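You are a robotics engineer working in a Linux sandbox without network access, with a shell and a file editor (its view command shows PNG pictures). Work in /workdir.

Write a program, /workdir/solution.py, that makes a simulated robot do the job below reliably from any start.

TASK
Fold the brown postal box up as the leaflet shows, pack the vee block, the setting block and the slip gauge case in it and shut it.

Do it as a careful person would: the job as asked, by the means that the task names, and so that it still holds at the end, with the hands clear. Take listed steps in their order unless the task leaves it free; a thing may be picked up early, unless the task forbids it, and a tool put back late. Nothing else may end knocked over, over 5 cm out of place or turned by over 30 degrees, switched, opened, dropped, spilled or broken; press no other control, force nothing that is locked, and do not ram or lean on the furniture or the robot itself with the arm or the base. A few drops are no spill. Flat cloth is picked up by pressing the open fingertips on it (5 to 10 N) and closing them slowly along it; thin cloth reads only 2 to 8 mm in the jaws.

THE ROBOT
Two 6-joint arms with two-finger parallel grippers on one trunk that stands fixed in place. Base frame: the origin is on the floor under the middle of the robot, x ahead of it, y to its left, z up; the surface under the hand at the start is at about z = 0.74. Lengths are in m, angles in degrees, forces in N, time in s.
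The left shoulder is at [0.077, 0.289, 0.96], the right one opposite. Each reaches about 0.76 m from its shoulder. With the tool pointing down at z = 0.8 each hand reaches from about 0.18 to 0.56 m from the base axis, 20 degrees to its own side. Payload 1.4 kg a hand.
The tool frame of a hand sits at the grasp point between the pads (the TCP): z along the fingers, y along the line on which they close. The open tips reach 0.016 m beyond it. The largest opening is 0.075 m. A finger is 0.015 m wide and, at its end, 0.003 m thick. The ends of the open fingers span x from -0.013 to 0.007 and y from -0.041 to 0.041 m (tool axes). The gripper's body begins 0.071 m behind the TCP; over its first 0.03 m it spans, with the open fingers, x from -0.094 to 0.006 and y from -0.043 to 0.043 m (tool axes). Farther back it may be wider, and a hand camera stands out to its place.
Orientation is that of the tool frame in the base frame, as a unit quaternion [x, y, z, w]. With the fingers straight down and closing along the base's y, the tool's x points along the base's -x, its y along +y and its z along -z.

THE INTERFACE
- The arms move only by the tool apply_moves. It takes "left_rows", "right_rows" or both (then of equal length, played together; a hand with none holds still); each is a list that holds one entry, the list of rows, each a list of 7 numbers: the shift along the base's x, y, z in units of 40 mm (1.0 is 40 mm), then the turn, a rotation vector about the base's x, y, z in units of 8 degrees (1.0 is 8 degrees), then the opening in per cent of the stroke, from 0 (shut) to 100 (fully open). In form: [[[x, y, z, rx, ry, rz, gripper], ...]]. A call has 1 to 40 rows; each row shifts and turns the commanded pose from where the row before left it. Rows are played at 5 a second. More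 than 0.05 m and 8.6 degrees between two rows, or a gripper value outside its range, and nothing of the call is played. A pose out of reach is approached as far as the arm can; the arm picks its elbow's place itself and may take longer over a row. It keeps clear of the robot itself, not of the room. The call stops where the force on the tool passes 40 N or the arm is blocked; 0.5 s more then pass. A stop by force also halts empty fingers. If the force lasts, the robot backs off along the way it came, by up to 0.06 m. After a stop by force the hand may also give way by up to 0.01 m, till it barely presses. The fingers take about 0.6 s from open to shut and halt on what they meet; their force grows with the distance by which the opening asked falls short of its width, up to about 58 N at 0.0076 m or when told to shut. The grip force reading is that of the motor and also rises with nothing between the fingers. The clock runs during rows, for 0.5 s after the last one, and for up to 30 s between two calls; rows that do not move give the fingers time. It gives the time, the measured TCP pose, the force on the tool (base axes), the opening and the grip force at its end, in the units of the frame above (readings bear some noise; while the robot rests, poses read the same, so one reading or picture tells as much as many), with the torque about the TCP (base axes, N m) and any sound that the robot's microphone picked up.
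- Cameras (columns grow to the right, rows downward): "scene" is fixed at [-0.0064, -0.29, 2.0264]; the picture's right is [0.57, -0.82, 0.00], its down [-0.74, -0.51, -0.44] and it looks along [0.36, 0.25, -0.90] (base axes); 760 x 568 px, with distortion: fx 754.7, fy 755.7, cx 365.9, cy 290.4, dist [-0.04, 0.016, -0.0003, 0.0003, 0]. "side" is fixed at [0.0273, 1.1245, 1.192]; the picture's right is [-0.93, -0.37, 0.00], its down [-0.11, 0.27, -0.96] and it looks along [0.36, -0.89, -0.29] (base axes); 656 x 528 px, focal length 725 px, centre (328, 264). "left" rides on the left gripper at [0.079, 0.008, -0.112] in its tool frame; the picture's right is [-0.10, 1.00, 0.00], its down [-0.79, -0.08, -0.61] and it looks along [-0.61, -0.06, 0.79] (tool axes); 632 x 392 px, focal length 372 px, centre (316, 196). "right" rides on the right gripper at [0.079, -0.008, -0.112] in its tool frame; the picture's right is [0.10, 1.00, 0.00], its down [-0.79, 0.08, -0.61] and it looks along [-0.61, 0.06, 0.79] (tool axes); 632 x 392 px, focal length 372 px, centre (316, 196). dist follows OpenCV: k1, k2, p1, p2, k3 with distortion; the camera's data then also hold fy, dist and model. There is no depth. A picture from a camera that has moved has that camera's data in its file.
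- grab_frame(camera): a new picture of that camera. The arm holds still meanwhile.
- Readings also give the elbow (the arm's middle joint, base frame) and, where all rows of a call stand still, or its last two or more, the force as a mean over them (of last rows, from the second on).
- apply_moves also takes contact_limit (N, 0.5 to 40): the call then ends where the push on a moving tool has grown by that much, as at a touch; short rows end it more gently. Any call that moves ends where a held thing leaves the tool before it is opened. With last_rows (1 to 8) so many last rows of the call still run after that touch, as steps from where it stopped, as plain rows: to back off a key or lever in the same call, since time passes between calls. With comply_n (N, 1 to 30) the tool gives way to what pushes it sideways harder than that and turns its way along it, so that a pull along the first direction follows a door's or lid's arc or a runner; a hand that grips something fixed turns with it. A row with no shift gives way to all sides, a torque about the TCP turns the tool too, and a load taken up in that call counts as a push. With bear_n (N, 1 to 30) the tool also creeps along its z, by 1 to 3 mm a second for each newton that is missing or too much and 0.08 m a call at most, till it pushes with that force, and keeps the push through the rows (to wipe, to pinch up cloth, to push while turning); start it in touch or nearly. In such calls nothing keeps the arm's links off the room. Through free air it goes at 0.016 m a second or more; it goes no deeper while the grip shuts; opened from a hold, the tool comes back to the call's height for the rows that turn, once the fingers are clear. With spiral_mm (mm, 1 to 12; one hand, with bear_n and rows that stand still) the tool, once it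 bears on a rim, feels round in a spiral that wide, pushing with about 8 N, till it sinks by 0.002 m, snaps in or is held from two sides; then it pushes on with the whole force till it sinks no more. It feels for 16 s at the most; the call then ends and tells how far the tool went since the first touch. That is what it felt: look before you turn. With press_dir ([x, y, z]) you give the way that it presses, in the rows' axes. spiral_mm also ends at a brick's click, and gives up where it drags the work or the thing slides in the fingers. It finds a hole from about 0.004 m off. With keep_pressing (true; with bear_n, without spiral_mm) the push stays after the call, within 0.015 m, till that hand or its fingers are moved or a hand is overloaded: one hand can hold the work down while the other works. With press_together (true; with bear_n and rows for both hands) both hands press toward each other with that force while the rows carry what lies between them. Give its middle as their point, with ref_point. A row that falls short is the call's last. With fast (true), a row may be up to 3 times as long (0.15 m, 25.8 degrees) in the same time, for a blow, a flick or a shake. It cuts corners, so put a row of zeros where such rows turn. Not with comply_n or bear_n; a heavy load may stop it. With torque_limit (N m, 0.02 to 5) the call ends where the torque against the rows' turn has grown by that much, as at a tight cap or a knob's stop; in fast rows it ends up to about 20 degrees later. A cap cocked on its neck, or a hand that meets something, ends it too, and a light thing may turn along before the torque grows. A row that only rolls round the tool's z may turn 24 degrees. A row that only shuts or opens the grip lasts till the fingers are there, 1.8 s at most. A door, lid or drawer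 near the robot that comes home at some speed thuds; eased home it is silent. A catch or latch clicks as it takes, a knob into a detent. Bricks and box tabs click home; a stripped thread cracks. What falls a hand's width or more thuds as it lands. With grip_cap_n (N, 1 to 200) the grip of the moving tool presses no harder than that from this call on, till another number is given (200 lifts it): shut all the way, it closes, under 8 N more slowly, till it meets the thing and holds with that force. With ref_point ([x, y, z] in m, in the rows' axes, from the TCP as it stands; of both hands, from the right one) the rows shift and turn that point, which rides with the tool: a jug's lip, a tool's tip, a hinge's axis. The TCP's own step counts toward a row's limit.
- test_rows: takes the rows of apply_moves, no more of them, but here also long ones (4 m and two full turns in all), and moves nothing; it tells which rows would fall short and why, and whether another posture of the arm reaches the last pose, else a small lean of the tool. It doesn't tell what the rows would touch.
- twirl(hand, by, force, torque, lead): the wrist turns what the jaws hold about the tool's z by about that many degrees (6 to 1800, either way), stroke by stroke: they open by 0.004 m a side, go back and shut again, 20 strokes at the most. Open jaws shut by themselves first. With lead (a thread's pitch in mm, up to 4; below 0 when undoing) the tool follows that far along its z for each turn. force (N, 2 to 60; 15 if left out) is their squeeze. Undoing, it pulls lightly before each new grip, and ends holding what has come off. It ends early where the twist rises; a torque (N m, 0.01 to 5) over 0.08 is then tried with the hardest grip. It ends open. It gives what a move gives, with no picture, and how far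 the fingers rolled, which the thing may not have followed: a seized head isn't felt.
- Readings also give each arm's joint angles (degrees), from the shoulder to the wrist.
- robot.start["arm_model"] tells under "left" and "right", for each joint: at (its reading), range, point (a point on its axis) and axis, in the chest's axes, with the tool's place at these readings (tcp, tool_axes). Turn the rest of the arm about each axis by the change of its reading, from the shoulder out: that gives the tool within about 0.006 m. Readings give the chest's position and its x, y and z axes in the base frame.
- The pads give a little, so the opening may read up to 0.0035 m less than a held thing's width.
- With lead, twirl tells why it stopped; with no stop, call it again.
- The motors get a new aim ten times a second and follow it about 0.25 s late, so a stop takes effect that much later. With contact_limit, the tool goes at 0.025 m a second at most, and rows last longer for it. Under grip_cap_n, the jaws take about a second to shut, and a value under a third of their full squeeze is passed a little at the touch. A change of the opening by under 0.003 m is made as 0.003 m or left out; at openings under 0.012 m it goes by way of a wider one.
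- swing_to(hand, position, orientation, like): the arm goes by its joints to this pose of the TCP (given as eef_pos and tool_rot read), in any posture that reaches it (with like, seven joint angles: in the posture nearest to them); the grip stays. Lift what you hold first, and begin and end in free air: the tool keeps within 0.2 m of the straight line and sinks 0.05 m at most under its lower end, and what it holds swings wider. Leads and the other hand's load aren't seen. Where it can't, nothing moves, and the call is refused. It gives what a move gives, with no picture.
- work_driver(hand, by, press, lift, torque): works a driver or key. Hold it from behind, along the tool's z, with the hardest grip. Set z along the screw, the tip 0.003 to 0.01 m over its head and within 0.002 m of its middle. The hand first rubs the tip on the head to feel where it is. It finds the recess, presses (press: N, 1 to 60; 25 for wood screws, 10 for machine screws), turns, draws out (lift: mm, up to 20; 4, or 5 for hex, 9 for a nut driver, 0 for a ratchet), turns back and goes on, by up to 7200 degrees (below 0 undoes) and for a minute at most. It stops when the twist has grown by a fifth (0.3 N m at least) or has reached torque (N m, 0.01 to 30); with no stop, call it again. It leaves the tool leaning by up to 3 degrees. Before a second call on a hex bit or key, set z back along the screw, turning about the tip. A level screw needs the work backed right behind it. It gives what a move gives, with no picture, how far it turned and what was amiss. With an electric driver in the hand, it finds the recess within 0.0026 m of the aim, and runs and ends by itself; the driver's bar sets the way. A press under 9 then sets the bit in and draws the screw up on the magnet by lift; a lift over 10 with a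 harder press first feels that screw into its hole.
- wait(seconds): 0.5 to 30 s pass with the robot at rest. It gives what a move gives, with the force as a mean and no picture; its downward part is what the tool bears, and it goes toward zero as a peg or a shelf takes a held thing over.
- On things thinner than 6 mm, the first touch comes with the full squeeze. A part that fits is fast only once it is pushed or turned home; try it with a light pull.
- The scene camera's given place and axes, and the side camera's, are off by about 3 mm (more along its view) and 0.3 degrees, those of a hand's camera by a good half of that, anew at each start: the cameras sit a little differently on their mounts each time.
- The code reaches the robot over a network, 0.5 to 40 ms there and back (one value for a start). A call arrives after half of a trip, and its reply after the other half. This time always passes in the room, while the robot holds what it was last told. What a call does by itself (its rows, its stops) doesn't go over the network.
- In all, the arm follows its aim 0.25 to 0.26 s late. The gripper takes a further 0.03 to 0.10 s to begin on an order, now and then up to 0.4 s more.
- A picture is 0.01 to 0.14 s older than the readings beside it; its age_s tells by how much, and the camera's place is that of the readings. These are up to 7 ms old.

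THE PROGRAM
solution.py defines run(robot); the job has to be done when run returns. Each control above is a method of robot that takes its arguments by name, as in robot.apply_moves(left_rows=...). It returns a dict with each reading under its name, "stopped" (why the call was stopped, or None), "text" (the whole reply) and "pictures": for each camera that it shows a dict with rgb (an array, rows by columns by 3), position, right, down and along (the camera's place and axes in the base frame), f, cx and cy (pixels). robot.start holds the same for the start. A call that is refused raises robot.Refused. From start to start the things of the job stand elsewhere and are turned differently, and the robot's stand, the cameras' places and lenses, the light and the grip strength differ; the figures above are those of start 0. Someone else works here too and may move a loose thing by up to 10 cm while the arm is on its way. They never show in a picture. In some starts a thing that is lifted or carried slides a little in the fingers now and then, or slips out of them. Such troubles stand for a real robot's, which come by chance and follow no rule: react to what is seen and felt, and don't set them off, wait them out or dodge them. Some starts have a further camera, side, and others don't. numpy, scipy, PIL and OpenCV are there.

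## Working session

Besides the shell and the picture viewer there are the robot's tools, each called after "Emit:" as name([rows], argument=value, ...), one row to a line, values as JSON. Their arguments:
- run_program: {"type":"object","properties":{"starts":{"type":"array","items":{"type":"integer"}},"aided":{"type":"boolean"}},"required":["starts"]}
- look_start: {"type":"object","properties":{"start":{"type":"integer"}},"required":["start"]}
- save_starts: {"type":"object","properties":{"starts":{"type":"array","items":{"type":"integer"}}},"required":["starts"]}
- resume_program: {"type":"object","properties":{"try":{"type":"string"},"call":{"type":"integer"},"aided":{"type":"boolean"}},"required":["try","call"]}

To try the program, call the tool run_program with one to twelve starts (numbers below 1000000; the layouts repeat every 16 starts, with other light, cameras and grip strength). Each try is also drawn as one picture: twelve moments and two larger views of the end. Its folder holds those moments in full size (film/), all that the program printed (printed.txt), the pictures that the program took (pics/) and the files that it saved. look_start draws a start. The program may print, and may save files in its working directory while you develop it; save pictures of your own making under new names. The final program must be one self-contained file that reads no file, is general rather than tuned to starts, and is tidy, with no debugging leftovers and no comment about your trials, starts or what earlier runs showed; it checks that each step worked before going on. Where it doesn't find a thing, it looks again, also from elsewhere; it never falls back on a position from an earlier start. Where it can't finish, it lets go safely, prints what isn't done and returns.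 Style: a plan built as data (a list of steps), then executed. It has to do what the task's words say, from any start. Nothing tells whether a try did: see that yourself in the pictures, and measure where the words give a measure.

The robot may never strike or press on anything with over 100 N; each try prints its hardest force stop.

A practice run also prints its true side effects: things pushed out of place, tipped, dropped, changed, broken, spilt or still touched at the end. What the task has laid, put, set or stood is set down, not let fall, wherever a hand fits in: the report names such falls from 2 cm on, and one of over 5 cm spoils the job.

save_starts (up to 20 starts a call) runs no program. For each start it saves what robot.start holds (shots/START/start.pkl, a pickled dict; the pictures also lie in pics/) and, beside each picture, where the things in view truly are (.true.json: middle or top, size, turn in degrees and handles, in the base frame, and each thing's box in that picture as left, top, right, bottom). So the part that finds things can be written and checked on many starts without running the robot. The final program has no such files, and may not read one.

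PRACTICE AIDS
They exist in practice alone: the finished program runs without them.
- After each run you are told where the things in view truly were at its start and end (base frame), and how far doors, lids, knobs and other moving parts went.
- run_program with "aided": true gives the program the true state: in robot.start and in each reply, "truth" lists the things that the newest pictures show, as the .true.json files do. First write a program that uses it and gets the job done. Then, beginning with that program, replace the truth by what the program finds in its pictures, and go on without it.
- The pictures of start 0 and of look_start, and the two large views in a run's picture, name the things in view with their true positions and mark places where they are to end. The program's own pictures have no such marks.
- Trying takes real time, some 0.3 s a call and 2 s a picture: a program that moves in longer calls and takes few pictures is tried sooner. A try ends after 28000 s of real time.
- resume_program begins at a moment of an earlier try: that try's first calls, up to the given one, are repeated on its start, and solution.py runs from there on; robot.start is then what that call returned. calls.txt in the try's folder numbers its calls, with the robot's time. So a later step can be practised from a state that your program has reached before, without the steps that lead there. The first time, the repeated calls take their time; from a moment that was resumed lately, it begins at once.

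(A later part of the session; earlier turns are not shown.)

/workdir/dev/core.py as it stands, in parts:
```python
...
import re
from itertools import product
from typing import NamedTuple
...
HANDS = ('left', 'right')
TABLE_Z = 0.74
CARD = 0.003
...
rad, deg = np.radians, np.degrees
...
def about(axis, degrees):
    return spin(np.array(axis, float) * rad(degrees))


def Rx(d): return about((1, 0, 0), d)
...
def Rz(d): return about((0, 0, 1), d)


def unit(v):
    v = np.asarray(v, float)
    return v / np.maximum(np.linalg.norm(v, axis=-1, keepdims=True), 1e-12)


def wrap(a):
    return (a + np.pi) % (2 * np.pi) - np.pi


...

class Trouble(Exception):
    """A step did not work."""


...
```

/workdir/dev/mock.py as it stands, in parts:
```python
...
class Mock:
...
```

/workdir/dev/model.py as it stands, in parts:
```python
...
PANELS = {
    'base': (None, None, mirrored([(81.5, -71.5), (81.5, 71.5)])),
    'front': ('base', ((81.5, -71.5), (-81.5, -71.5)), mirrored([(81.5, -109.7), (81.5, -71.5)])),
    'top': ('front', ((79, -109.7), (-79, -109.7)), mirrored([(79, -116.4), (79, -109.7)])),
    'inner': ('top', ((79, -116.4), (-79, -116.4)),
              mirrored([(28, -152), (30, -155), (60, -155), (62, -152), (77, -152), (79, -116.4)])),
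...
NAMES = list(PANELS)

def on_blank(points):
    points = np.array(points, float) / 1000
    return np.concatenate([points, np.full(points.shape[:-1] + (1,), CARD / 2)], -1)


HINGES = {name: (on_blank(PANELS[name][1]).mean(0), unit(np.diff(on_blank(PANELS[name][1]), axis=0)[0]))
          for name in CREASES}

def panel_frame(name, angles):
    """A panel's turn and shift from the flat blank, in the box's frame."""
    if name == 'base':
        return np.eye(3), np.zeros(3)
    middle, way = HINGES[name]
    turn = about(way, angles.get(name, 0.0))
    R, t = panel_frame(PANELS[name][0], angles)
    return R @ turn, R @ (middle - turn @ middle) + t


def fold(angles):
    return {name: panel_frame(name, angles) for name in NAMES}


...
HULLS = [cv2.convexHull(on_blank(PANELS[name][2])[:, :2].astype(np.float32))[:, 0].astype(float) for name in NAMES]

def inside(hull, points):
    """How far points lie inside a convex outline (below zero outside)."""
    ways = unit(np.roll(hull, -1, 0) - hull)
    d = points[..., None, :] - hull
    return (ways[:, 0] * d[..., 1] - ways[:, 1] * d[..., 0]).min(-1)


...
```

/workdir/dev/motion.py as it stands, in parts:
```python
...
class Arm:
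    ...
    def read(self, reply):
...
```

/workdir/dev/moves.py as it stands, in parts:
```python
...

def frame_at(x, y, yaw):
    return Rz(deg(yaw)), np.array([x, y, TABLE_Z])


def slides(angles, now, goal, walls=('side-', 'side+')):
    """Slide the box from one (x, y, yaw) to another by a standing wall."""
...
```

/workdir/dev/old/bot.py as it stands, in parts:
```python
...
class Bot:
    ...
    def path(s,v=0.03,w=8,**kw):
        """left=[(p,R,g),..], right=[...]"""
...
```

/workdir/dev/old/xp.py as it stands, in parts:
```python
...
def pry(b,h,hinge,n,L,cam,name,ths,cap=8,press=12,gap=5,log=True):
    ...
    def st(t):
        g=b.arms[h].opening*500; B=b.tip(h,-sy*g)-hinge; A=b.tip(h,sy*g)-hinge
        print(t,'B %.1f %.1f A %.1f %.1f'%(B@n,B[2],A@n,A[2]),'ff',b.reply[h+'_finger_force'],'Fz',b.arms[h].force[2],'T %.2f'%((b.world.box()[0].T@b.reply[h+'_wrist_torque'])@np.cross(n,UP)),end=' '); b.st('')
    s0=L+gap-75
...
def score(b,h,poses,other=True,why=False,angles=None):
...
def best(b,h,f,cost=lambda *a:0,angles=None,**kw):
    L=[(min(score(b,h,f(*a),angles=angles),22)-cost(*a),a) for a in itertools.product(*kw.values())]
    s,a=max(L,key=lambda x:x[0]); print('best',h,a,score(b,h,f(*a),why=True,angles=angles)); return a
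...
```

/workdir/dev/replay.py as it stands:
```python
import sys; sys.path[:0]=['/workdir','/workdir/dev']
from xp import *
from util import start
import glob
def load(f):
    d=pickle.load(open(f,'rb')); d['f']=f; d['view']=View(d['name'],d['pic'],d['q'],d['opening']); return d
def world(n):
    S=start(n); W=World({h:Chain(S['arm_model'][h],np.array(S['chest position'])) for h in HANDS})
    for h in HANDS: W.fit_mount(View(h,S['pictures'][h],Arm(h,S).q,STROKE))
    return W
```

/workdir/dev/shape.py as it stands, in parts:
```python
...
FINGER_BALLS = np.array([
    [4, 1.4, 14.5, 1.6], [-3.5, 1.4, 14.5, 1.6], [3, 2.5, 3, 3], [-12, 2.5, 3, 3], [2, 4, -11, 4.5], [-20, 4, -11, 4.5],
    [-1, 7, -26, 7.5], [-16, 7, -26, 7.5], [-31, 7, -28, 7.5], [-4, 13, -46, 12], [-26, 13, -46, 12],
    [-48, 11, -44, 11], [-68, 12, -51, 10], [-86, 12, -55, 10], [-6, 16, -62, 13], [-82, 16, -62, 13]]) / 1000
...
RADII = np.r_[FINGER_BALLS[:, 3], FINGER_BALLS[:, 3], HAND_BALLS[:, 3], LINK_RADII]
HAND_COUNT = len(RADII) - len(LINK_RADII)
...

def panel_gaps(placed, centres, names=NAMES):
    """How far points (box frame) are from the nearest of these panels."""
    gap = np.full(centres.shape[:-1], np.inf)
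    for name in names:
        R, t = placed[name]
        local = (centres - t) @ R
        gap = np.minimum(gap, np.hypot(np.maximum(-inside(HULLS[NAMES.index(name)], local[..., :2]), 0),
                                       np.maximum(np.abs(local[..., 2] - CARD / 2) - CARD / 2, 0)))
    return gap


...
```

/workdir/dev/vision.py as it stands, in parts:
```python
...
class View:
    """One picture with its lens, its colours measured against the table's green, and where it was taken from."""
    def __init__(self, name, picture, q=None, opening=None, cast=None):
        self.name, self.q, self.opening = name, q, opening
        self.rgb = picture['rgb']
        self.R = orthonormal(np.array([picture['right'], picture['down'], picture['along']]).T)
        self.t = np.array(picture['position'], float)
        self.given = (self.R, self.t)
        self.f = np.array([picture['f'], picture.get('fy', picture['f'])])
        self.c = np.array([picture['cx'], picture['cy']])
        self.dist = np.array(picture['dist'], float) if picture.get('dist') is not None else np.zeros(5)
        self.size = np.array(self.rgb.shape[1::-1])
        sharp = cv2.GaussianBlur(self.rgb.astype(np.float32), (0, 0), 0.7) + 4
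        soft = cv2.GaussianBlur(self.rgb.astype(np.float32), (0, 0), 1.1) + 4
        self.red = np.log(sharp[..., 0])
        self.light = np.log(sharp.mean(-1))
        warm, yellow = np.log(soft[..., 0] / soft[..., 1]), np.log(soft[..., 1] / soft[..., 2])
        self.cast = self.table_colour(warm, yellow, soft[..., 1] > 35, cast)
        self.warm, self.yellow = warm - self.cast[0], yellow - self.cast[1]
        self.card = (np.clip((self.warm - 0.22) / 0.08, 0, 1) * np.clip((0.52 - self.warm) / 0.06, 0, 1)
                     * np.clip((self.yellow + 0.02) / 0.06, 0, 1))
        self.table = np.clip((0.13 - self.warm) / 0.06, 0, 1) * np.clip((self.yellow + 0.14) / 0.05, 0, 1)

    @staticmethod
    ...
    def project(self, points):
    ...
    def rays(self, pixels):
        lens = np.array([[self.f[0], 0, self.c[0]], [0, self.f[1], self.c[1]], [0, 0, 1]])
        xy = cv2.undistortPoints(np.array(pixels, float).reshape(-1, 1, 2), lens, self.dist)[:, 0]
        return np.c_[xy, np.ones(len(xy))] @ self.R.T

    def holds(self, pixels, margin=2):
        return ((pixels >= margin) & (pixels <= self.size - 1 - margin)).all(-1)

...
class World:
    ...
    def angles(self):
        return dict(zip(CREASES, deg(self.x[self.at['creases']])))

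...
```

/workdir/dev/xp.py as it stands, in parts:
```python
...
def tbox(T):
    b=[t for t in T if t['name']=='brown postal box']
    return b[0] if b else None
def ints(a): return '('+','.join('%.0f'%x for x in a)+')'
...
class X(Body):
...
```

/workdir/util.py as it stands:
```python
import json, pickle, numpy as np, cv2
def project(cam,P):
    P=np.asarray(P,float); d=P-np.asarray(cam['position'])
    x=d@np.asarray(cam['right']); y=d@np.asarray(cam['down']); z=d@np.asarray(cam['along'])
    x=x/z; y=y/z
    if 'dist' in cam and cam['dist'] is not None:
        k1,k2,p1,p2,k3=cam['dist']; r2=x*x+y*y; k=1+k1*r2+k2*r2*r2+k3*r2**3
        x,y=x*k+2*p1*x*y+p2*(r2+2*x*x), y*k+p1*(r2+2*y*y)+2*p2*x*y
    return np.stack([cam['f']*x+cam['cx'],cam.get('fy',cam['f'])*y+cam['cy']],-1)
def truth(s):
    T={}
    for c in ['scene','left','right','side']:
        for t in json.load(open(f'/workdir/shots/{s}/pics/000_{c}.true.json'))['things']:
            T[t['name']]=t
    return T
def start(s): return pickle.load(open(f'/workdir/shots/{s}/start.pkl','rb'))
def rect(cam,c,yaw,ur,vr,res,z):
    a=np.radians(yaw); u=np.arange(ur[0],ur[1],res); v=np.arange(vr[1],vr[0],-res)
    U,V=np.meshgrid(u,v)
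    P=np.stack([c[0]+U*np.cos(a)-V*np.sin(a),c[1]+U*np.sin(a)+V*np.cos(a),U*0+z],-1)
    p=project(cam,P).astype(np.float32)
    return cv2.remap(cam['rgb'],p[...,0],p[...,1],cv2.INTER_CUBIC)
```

View /workdir/v/a.png

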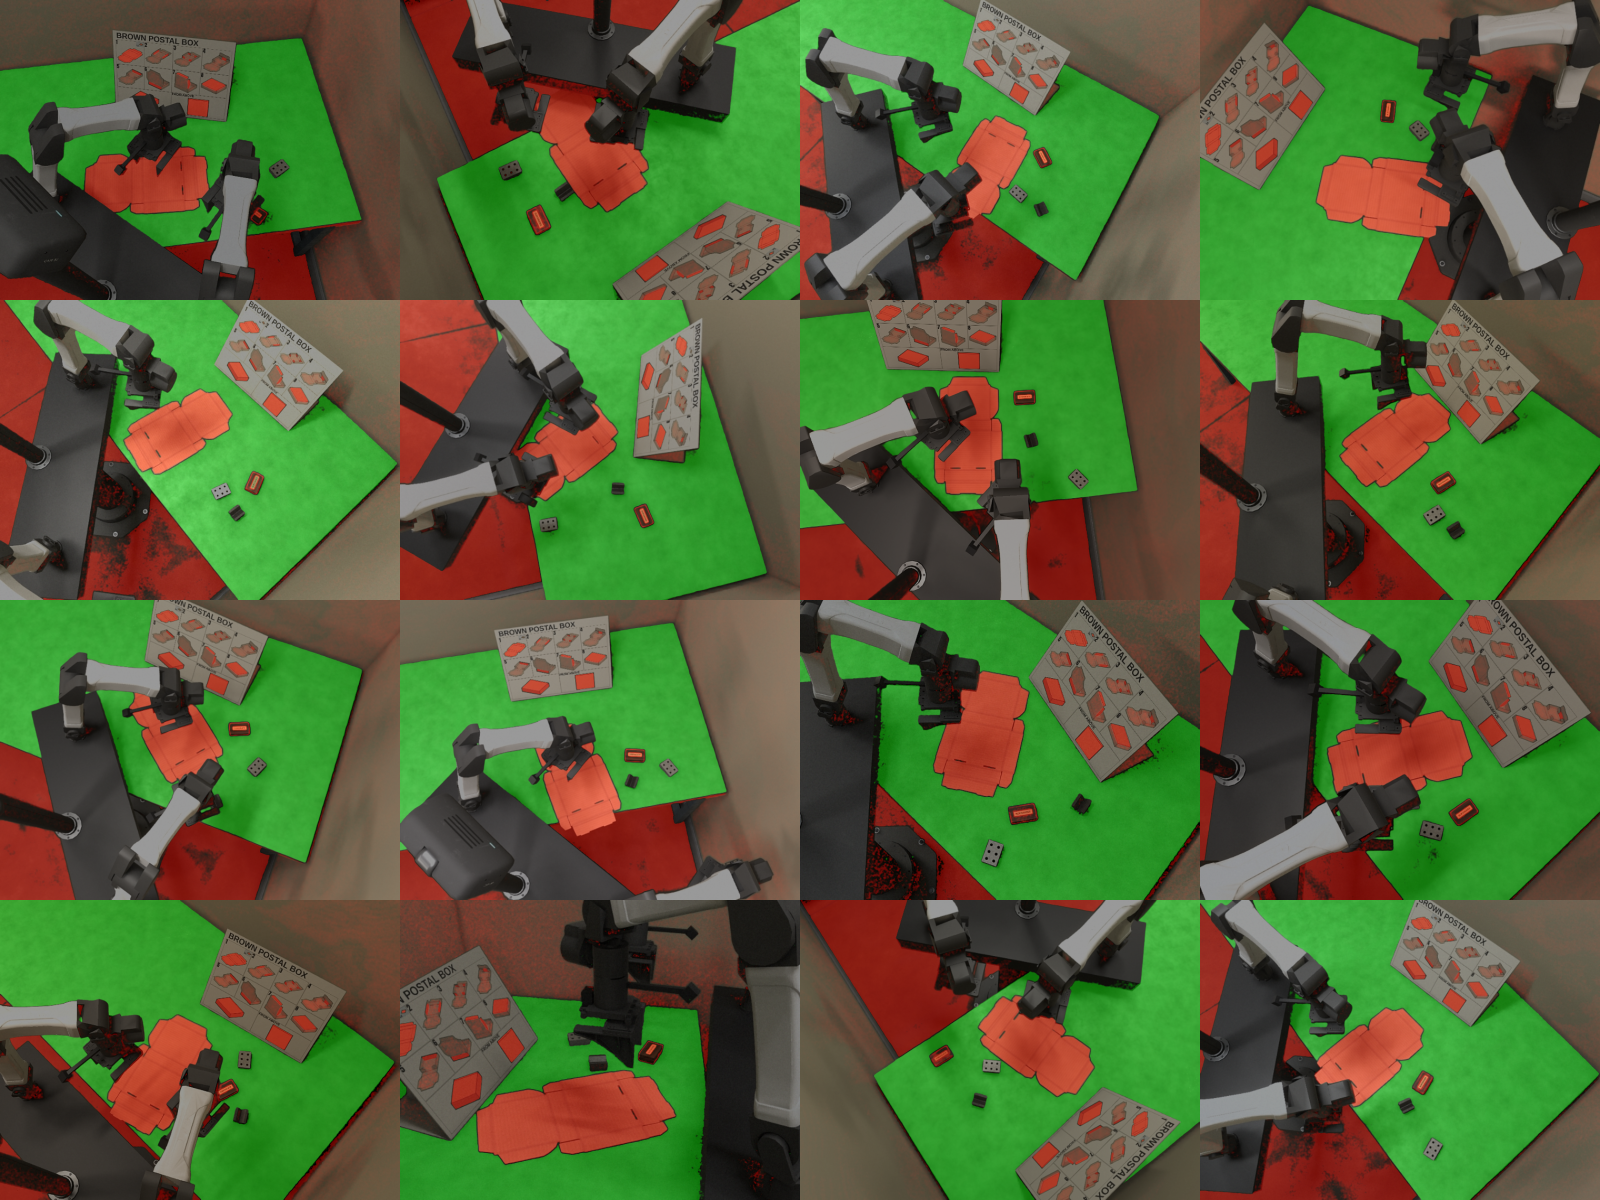

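```bash
cd /workdir; cat > /tmp/s3.py <<'E'
import sys; sys.path[:0]=['/workdir/dev','/workdir']
from replay import *
from scipy.optimize import least_squares
np.set_printoptions(precision=3)
for s in (4,5,9,12,15,2):
    S=start(s); v=View('scene',S['pictures']['scene'])
    tl=np.median(v.light[v.table>.9]); best=None
    for th in np.arange(.4,1,.04):
        m=((v.light>tl+th)&(v.table<.5)).astype(np.uint8); m=cv2.morphologyEx(m,cv2.MORPH_CLOSE,np.ones((5,5)))
        for c in cv2.findContours(m,cv2.RETR_EXTERNAL,cv2.CHAIN_APPROX_NONE)[0]:
            if cv2.contourArea(c)<15000: continue
            h=cv2.convexHull(c); q=cv2.approxPolyDP(h,4,True)
            if len(q)!=4: continue
            q=q[:,0].astype(float); r=v.rays(q); P=v.t+r*((.74-v.t[2])/r[:,2])[:,None]
            k=np.argmin([np.linalg.norm((P[i]+P[(i+1)%4])[:2]) for i in range(4)]); q=np.roll(q,-k,0); P=np.roll(P,-k,0)
            def f(x):
                a,b=np.r_[x[:2],.742],np.r_[x[2:4],.742]; n=unit(np.cross(UP,b-a)); n*=np.sign(n@a); t=n*x[4]+UP*x[5]
                return (v.project(np.array([a,b,b+t,a+t]))-q).ravel()
            r=least_squares(f,[*P[0,:2],*P[1,:2],.1,.2]); 
            if best is None or r.cost<best.cost: best=r; lt=np.percentile(v.light[cv2.fillConvexPoly(0*m,h,1)>0],70)-tl; mm=cv2.fillConvexPoly(0*m,h,1)>0
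    if best: print(s,best.x,'w %.3f'%np.linalg.norm(best.x[:2]-best.x[2:4]),'%.1f'%best.cost,'%.2f %.2f %.2f'%(lt,np.median(v.warm[mm]),np.median(v.yellow[mm])))
E
python3 /tmp/s3.py
```

```text
5 [0.559 0.214 0.406 0.606 0.148 0.259] w 0.421 1.3 0.94 0.17 -0.11
9 [0.779 0.233 0.479 0.518 0.138 0.263] w 0.414 0.0 0.75 0.19 -0.09
12 [ 0.756 -0.253  0.69   0.158  0.148  0.263] w 0.417 0.0 0.70 0.18 -0.07
```

```bash
cd /workdir; cat > /tmp/s4.py <<'E'
import sys; sys.path[:0]=['/workdir/dev','/workdir']
from replay import *
ims=[]
for f in ['064_start15/v04','064_start15/v06','064_start15/v08','064_start15/v09']:
    d=load(f'/workdir/runs/{f}.pk'); v=d['view']
    g=lambda a,lo,hi: cv2.applyColorMap((np.clip((a-lo)/(hi-lo),0,1)*255).astype(np.uint8),cv2.COLORMAP_JET)
    ims.append(np.hstack([cv2.resize(i,(474,294),interpolation=cv2.INTER_AREA) for i in ((255*(v.rgb[...,::-1]/255.)**.7).astype(np.uint8),g(v.warm,-.1,.7),g(v.yellow,-.3,.3))]))
    m=v.card>.5; print(np.percentile(v.warm[m],[2,50,98])*100,np.percentile(v.yellow[m],[2,50,98])*100)
cv2.imwrite('v/a.png',np.vstack(ims))
E
python3 /tmp/s4.py
```

```text
[26.1 37.  45.8] [ 2.  14.8 19.1]
[26.3 35.4 45.8] [ 3.4 14.5 36.2]
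[27.6 34.5 41.3] [ 3.7  9.7 27.7]
[29.8 37.5 46.7] [ 4.8 16.4 30.5]
```

View /workdir/v/a.png

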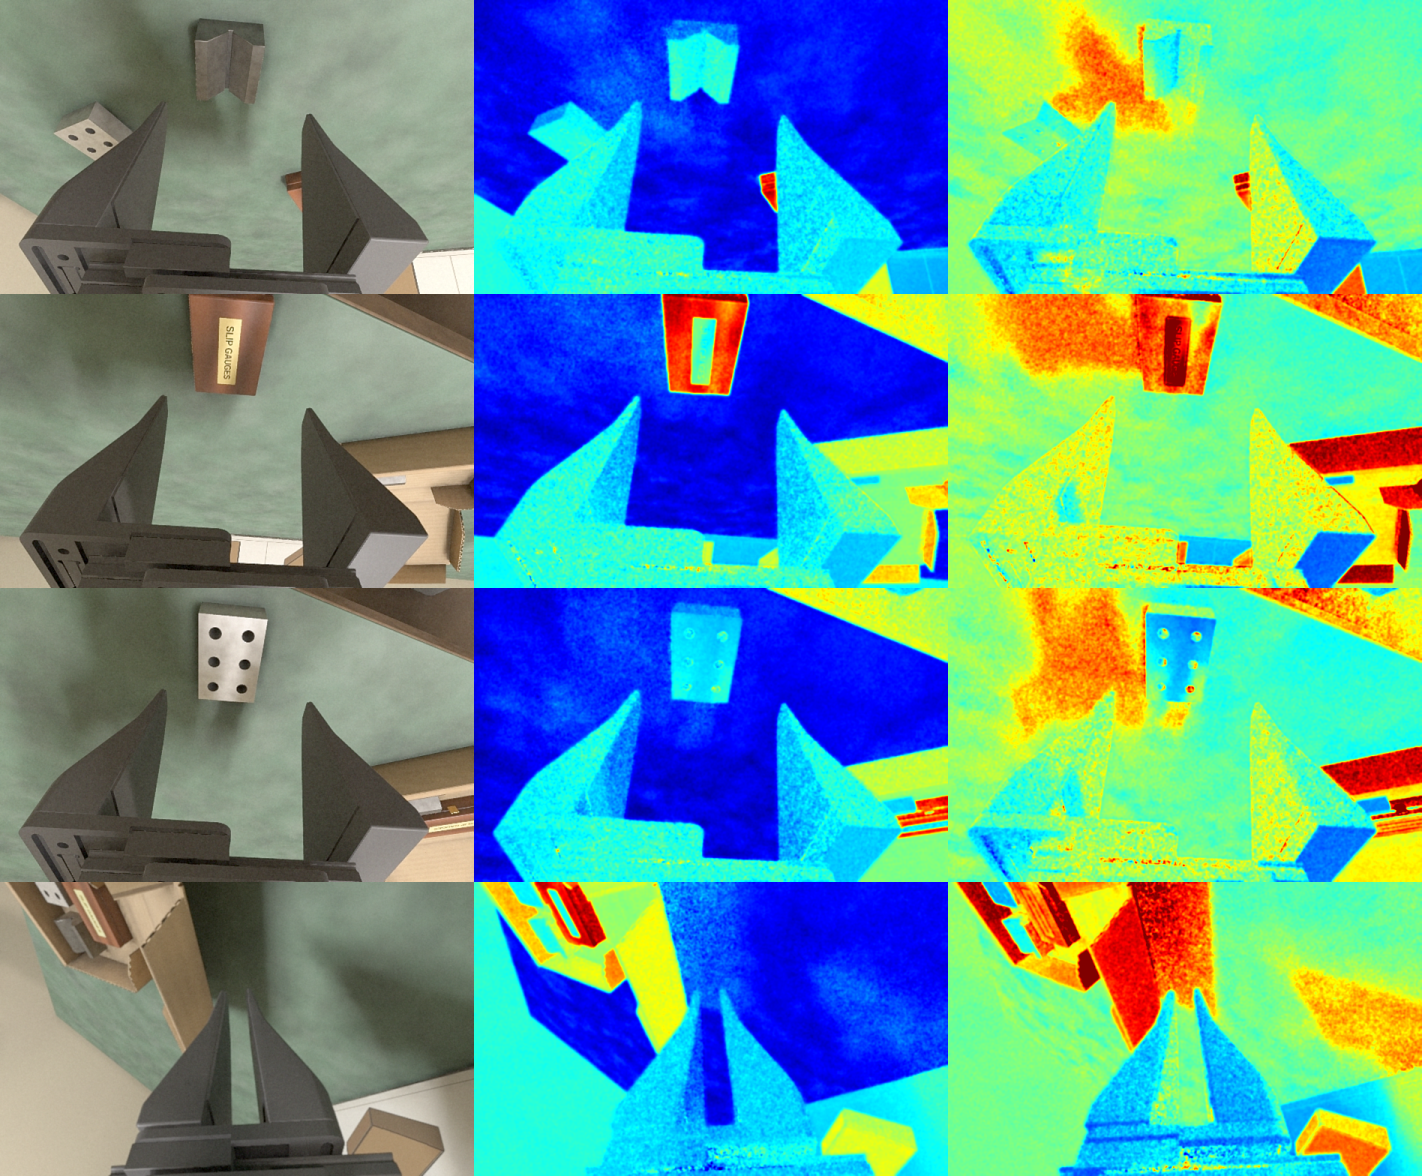

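```bash
cd /workdir; mkdir -p dev/old/ctx6; cp dev/*.py dev/old/ctx6/; python3 - <<'E'
s=open('dev/core.py').read()
s=s.replace('''class Trouble(Exception):''','''def frame_at(x, y, yaw, height=0.0):
    return Rz(deg(yaw)), np.array([x, y, TABLE_Z + height])


def put(frame, points):
    return points @ frame[0].T + frame[1]


def relative(frame, to):
    return to[0].T @ frame[0], to[0].T @ (frame[1] - to[1])


def ramp(values, zero, one):
    return np.clip((values - zero) / (one - zero), 0, 1)


def climb(score, x, steps, halvings=3):
    """Climb to a top of the score, one coordinate at a time, in ever shorter steps."""
    x, best = np.array(x, float), score(x)
    for scale in 0.5 ** np.arange(halvings + 1):
        for _ in range(8):
            before = best
            for step in np.vstack([np.diag(steps), -np.diag(steps)]) * scale:
                while (value := score(x + step)) > best:
                    x, best = x + step, value
            if best == before:
                break
    return best, x


class Trouble(Exception):''')
open('dev/core.py','w').write(s)

s=open('dev/model.py').read()
s=s.replace('''def on_blank(points):''','''class Item(NamedTuple):
    """A thing to pack: its size (mm), weight (N), colour, how light it is, and its place in the box (mm)."""
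    size: tuple
    weight: float
    colour: str
    shade: int
    slot: tuple

    def bounds(self):
        return np.array(self.size) * [[-0.0005, -0.0005, 0], [0.0005, 0.0005, 0.001]]

    def corners(self):
        return np.array(list(product(*self.bounds().T)))


ITEMS = {'vee block': Item((45, 40, 25), 2.5, 'steel', -1, (38, -20)),
         'setting block': Item((60, 40, 20), 3.0, 'steel', 1, (-31, -20)),
         'slip gauge case': Item((72, 44, 22), 1.5, 'wood', 0, (0, 37))}
LEAFLET = np.array([[-0.21, 0, -0.02], [0.21, 0.3, 0]])
LEAFLET_LEAN = 60


def on_blank(points):''')
s=s.replace('''def panel_frame(name, angles):
    """A panel's turn and shift from the flat blank, in the box's frame."""
    if name == 'base':
        return np.eye(3), np.zeros(3)
    middle, way = HINGES[name]
    turn = about(way, angles.get(name, 0.0))
    R, t = panel_frame(PANELS[name][0], angles)
    return R @ turn, R @ (middle - turn @ middle) + t
''','''@lru_cache(4096)
def bend(name, angle):
    middle, way = HINGES[name]
    turn = about(way, angle)
    return turn, middle - turn @ middle


def panel_frame(name, angles):
    """A panel's turn and shift from the flat blank, in the box's frame."""
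    if name == 'base':
        return np.eye(3), np.zeros(3)
    (R, t), (turn, shift) = panel_frame(PANELS[name][0], angles), bend(name, angles.get(name, 0.0))
    return R @ turn, R @ shift + t
''')
s=s.replace('''

def inside(hull, points):''','''SLABS = [np.array([(u, v, z) for u, v in hull for z in (0, CARD)]) for hull in HULLS]


def slabs(pose, angles):
    """The corners of every panel, in the base frame."""
    frame, placed = frame_at(*pose), fold(angles)
    return [put(frame, put(placed[name], slab)) for name, slab in zip(NAMES, SLABS)]


def inside(hull, points):''')
open('dev/model.py','w').write(s)
s=open('dev/core.py').read().replace("from itertools import product","from functools import lru_cache, partial\nfrom itertools import product"); open('dev/core.py','w').write(s)

s=open('dev/vision.py').read()
s=s.replace('''        self.card = (np.clip((self.warm - 0.22) / 0.08, 0, 1) * np.clip((0.52 - self.warm) / 0.06, 0, 1)
                     * np.clip((self.yellow + 0.02) / 0.06, 0, 1))
        self.table = np.clip((0.13 - self.warm) / 0.06, 0, 1) * np.clip((self.yellow + 0.14) / 0.05, 0, 1)
''','''        self.card = ramp(self.warm, 0.22, 0.3) * ramp(self.warm, 0.58, 0.52) * ramp(self.yellow, -0.02, 0.04)
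        self.table = ramp(self.warm, 0.13, 0.07) * ramp(self.yellow, -0.14, -0.09)
        self.colours = {'steel': ramp(self.warm, 0.08, 0.12) * ramp(self.warm, 0.31, 0.27),
                        'wood': ramp(self.warm, 0.41, 0.46)}
        self.clear = np.ones(self.warm.shape, np.float32)
''')
s=s.replace('''    def holds(self, pixels, margin=2):''','''    def on_table(self, pixels, height=0.0):
        rays = self.rays(pixels)
        return (self.t + rays * (TABLE_Z + height - self.t[2]) / np.minimum(rays[:, 2:], -0.01))[:, :2]

    def outline(self, corners):
        """The outline of a convex solid, in sixteenths of a pixel."""
        return cv2.convexHull(np.int32(np.clip(self.project(corners), -2000, 2000) * 16))

    def hide(self, corners):
        """Take what lies behind a convex solid as unseen."""
        ahead = corners[(corners - self.t) @ self.R[:, 2] > 0.04]
        if len(ahead):
            cv2.fillConvexPoly(self.clear, self.outline(ahead), 0, shift=4)

    def total(self, layer, solids):
        """The sum of a layer over the pixels that these convex solids cover."""
        cover = np.zeros(layer.shape, np.uint8)
        for corners in solids:
            cv2.fillConvexPoly(cover, self.outline(corners), 1, shift=4)
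        x, y, w, h = cv2.boundingRect(cover)
        return float((layer[y:y + h, x:x + w] * cover[y:y + h, x:x + w]).sum())

    def holds(self, pixels, margin=2):''')
open('dev/vision.py','w').write(s)

s=open('dev/shape.py').read()
s=s.replace('''def panel_gaps(''','''def arm_solids(centres, spare):
    """Convex solids round an arm's balls: each finger, the palm, the camera and its stalk, and the links."""
    round_about = unit([way for way in product((-1, 0, 1), repeat=3) if any(way)])
    balls = centres[:, None] + (RADII + spare)[:, None, None] * round_about
    f, h = len(FINGER_BALLS), HAND_COUNT
    parts = [balls[:f], balls[f:2 * f], balls[2 * f:h - 5], balls[h - 5:h - 1], balls[h - 1], balls[h:h + 3],
             balls[[h + 1, h + 4]], balls[h + 3:h + 5], balls[[h + 3, -2]]]
    return [part.reshape(-1, 3) for part in parts]


def panel_gaps(''')
open('dev/shape.py','w').write(s)
E
cat > dev/finding.py <<'E'
from shape import *

CELL = 0.004
GROUND = np.stack(np.meshgrid(np.arange(0, 1.1, CELL), np.arange(-0.7, 0.8, CELL), [TABLE_Z]), -1)[:, :, 0]
PATCH = np.stack(np.meshgrid(*[np.arange(-78, 79) * CELL] * 2), -1)


def from_above(views, layer):
    """What the views show of a layer on the table's plane, as a map; zero where nothing is seen."""
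    total, weight = 0, 0.01
    for view in views:
        pixels = view.project(GROUND).astype(np.float32)
        seen = cv2.remap(view.clear, pixels, None, cv2.INTER_LINEAR) * ((GROUND - view.t) @ view.R[:, 2] > 0.05)
        seen *= (np.linalg.norm(GROUND - view.t, axis=-1) < 0.7) if view.name in HANDS else 8
        total = total + seen * cv2.remap(layer(view).astype(np.float32), pixels, None, cv2.INTER_LINEAR)
        weight = weight + seen
    return total / weight


def best_match(ground, pattern):
    """How well, and at which (x, y, yaw), a pattern over PATCH best fits a map."""
    found = []
    for yaw in range(-180, 180, 4):
        turn = cv2.getRotationMatrix2D((len(PATCH) // 2,) * 2, -yaw, 1)
        fit = cv2.filter2D(ground, -1, cv2.warpAffine(pattern.astype(np.float32), turn, pattern.shape),
                           borderType=cv2.BORDER_CONSTANT)
        found.append((fit.max() / np.abs(pattern).sum(), *GROUND.reshape(-1, 3)[fit.argmax(), :2], rad(yaw)))
    return max(found)[0], np.array(max(found)[1:])


def find_table(views):
    """The outline of the table's top."""
    green = cv2.morphologyEx(np.uint8(from_above(views, lambda view: view.table) > 0.5), cv2.MORPH_OPEN, np.ones((7, 7)))
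    if green.sum() < 5000:
        raise Trouble('the table is not in sight')
    hull = cv2.convexHull(GROUND[green > 0][:, :2].astype(np.float32))
    return cv2.approxPolyDP(hull, CELL, True)[:, 0].astype(float)


def find_blank(views, table):
    depth = np.max([inside(hull, PATCH) for hull in HULLS], axis=0)
    pattern = np.select([depth > 0.02, depth > -0.001, depth > -0.02], [0.5, 1, -1])
    return best_match(from_above(views, lambda view: view.card - view.table) * (inside(table, GROUND[..., :2]) > 0), pattern)


def find_leaflet(views, table):
    """The leaflet is told by its lower edge: white behind it, the table before and beside it."""
    def paper(view):
        lighter = view.light - np.average(view.light, weights=view.table + 1e-9)
        return ramp(lighter, -0.3, 0.4) * ramp(view.warm, 0.09, 0.13) * ramp(view.warm, 0.3, 0.25) - view.table

    along, behind = np.abs(PATCH[..., 0]) - LEAFLET[1, 0], PATCH[..., 1]
    pattern = np.select([np.abs(behind) > 0.022, (along < 0) & (behind > 0), along < 0.03], [0, 1, -1])
    return best_match(from_above(views, paper) * (inside(table, GROUND[..., :2]) > 0), pattern)


def item_marks(view, item, distance):
    """The pixels of an item's colour, with labels and holes filled in and thin fringes left out."""
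    def disc(width):
        return cv2.getStructuringElement(cv2.MORPH_ELLIPSE, (max(5, int(width * view.f[0] / distance) | 1),) * 2)
    marks = view.colours[item.colour].astype(np.float32)
    if item.colour == 'wood':
        marks = cv2.morphologyEx(marks, cv2.MORPH_CLOSE, disc(0.024)) * (1 - view.table)
    return cv2.morphologyEx(marks, cv2.MORPH_OPEN, disc(0.012))


def fit_item(view, item, marks, place, height):
    """The (x, y, yaw) near a place at which an item best covers the marks, and the share of it that they fill."""
    evidence, corners = (2 * marks - 1) * view.clear, item.corners()

    def cover(pose, layer=evidence, grow=1.0):
        return view.total(layer, [put(frame_at(*pose, height), corners * [grow, grow, 1])])
    _, pose = max((climb(lambda pose: cover(pose) + cover(pose, grow=0.9), [*place, yaw], [0.006, 0.006, 0.2])
                   for yaw in rad([0, 60, 120])), key=lambda top: top[0])
    area = cv2.contourArea(view.outline(put(frame_at(*pose, height), corners))) / 256 + 1
    return pose, cover(pose, marks * view.clear) / area, area


def find_items(view, names, allowed, height=0.0):
    """The items that a view shows at allowed places: name -> (how well it fits, (x, y, yaw, height))."""
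    found, distance = [], 1.15 * (view.t[2] - TABLE_Z)
    for name in names:
        item = ITEMS[name]
        marks = item_marks(view, item, distance)
        count, labels, stats, middles = cv2.connectedComponentsWithStats(np.uint8(marks * view.clear > 0.5))
        for i in range(1, count):
            place, size = view.on_table(middles[i], height + 0.011)[0], stats[i, cv2.CC_STAT_AREA]
            usual = cv2.contourArea(view.outline(put(frame_at(*place, 0), item.corners()))) / 256
            if not (0.4 * usual < size < 2.6 * usual and allowed(place)):
                continue
            pose, share, area = fit_item(view, item, marks, place, height)
            blob = labels == i
            ring = (cv2.dilate(np.uint8(blob), np.ones((13, 13))) > 0) & ~blob
            lighter = np.median(view.light[blob]) - np.median(view.light[ring])
            fit = min(share, 1) - 0.5 * max(size / area - share, 0) + 0.3 * min(item.shade * (lighter - 0.1), 0)
            found.append((fit, name, np.r_[pose, height]))
    kept = {}
    for fit, name, pose in sorted(found, key=lambda entry: -entry[0]):
        if fit > 0.6 and name not in kept and all(math.dist(pose[:2], taken[:2]) > 0.03 for _, taken in kept.values()):
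            kept[name] = fit, pose
    return kept
E
sed -i '1s/.*/from finding import */' dev/motion.py; python3 - <<'E'
s=open('/workdir/dev/moves.py').read()
s=s.replace('''def frame_at(x, y, yaw):
    return Rz(deg(yaw)), np.array([x, y, TABLE_Z])


''','')
open('/workdir/dev/moves.py','w').write(s)
E
cat > /tmp/s5.py <<'E'
import sys,time; sys.path[:0]=['/workdir/dev','/workdir']
from replay import *
from util import truth
from mock import Mock
ims=[]
for s in range(16):
    b=X(Mock(s)); S=start(s); T=truth(s); v=View('scene',S['pictures']['scene'])
    for h in HANDS:
        for c in arm_solids(b.balls(h),.012): v.hide(c)
    t0=time.time(); tab=find_table([v]); f,p=find_blank([v],tab); g,l=find_leaflet([v],tab); t1=time.time()
    L=put((Rz(deg(l[2]))@Rx(60),np.r_[l[:2],.74]),np.array(list(product(*LEAFLET.T)))); v.hide(L)
    I=find_items(v,ITEMS,lambda p:inside(tab,p)>0); t2=time.time()
    B=T['brown postal box']; print(s,'%.2f'%f,ints([*(p[:2]-B['centre'][:2])*1000,deg(wrap(p[2]-rad(B['yaw'])))]),'leaf %.2f'%g,*['%s %.2f%s'%(n[:3],f,ints([*(q[:2]-T[n]['centre'][:2])*1000,(deg(q[2])-T[n]['yaw']+90*(n[0]!='v'))%180-90])) for n,(f,q) in sorted(I.items())],'%.1f %.1f'%(t1-t0,t2-t1))
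    im=(v.rgb[...,::-1]*(.5+.5*v.clear[...,None])).astype(np.uint8); cv2.polylines(im,[np.int32(v.project(np.c_[tab,np.full(len(tab),.74)]))],True,(0,255,255),2)
    for n,(f,q) in I.items(): cv2.polylines(im,[v.outline(put(frame_at(*q),ITEMS[n].corners()))],True,(0,0,255),2,shift=4)
    cv2.polylines(im,[v.outline(L)],True,(255,0,0),2,shift=4)
    ims.append(cv2.resize(im,(400,300),interpolation=cv2.INTER_AREA))
cv2.imwrite('v/a.png',np.vstack([np.hstack(ims[i:i+4]) for i in range(0,16,4)]))
E
python3 /tmp/s5.py
```

```text
0 0.63 (6,-1,1) leaf 0.72 set 0.99(6,-2,-1) 0.9 0.1
1 0.50 (1,-2,2) leaf 0.84 set 0.99(3,2,-0) sli 0.85(2,1,0) vee 0.94(-1,1,3) 0.8 0.2
2 0.67 (-4,5,2) leaf 0.89 set 0.97(-4,1,0) sli 0.85(-5,2,1) vee 0.95(-5,2,0) 0.9 0.2
3 0.69 (3,-5,1) leaf 0.89 sli 0.87(1,-2,1) 0.9 0.1
4 0.89 (3,0,-1) leaf 0.89 set 0.98(5,-0,2) sli 0.86(6,-2,0) vee 0.95(5,-3,-89) 0.9 0.2
5 0.48 (5,5,0) leaf 0.86 set 0.95(6,2,-1) sli 0.87(7,2,-3) vee 0.99(5,2,-2) 0.9 0.3
6 0.55 (1,-2,-1) leaf 0.82 set 0.99(3,-3,-0) sli 0.88(2,-3,1) vee 0.93(2,-3,1) 0.9 0.2
7 0.87 (4,3,0) leaf 0.67 set 0.98(3,1,1) sli 0.86(3,2,-0) vee 0.94(3,0,89) 0.9 0.2
8 0.41 (4,7,1) leaf 0.61 set 0.95(8,2,-3) sli 0.87(8,5,-2) 0.9 0.2
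9 0.42 (6,-3,-2) leaf 0.88 set 0.98(6,-4,0) sli 0.86(7,-6,2) vee 0.89(6,-5,-89) 0.9 0.2
10 0.81 (2,0,-2) leaf 0.88 set 0.98(0,2,-0) sli 0.83(1,1,1) vee 0.86(3,1,88) 0.9 0.2
11 0.61 (6,6,-1) leaf 0.81 set 0.94(5,3,1) sli 0.91(5,2,-1) 0.8 0.1
12 0.59 (-6,-3,0) leaf 0.85 set 0.98(-6,-2,4) vee 0.95(-8,-6,-88) 0.9 0.2
13 0.91 (-7,9,-2) leaf 0.77 sli 0.81(-6,12,-4) vee 0.76(-8,9,-3) 0.9 0.3
14 0.80 (6,-8,2) leaf 0.80 set 0.97(1,-6,-0) sli 0.65(1,-6,2) vee 0.99(1,-7,88) 0.9 0.2
15 0.75 (0,4,1) leaf 0.84 set 0.97(-1,4,0) sli 0.66(0,4,3) vee 0.98(-2,3,-1) 0.9 0.1
```

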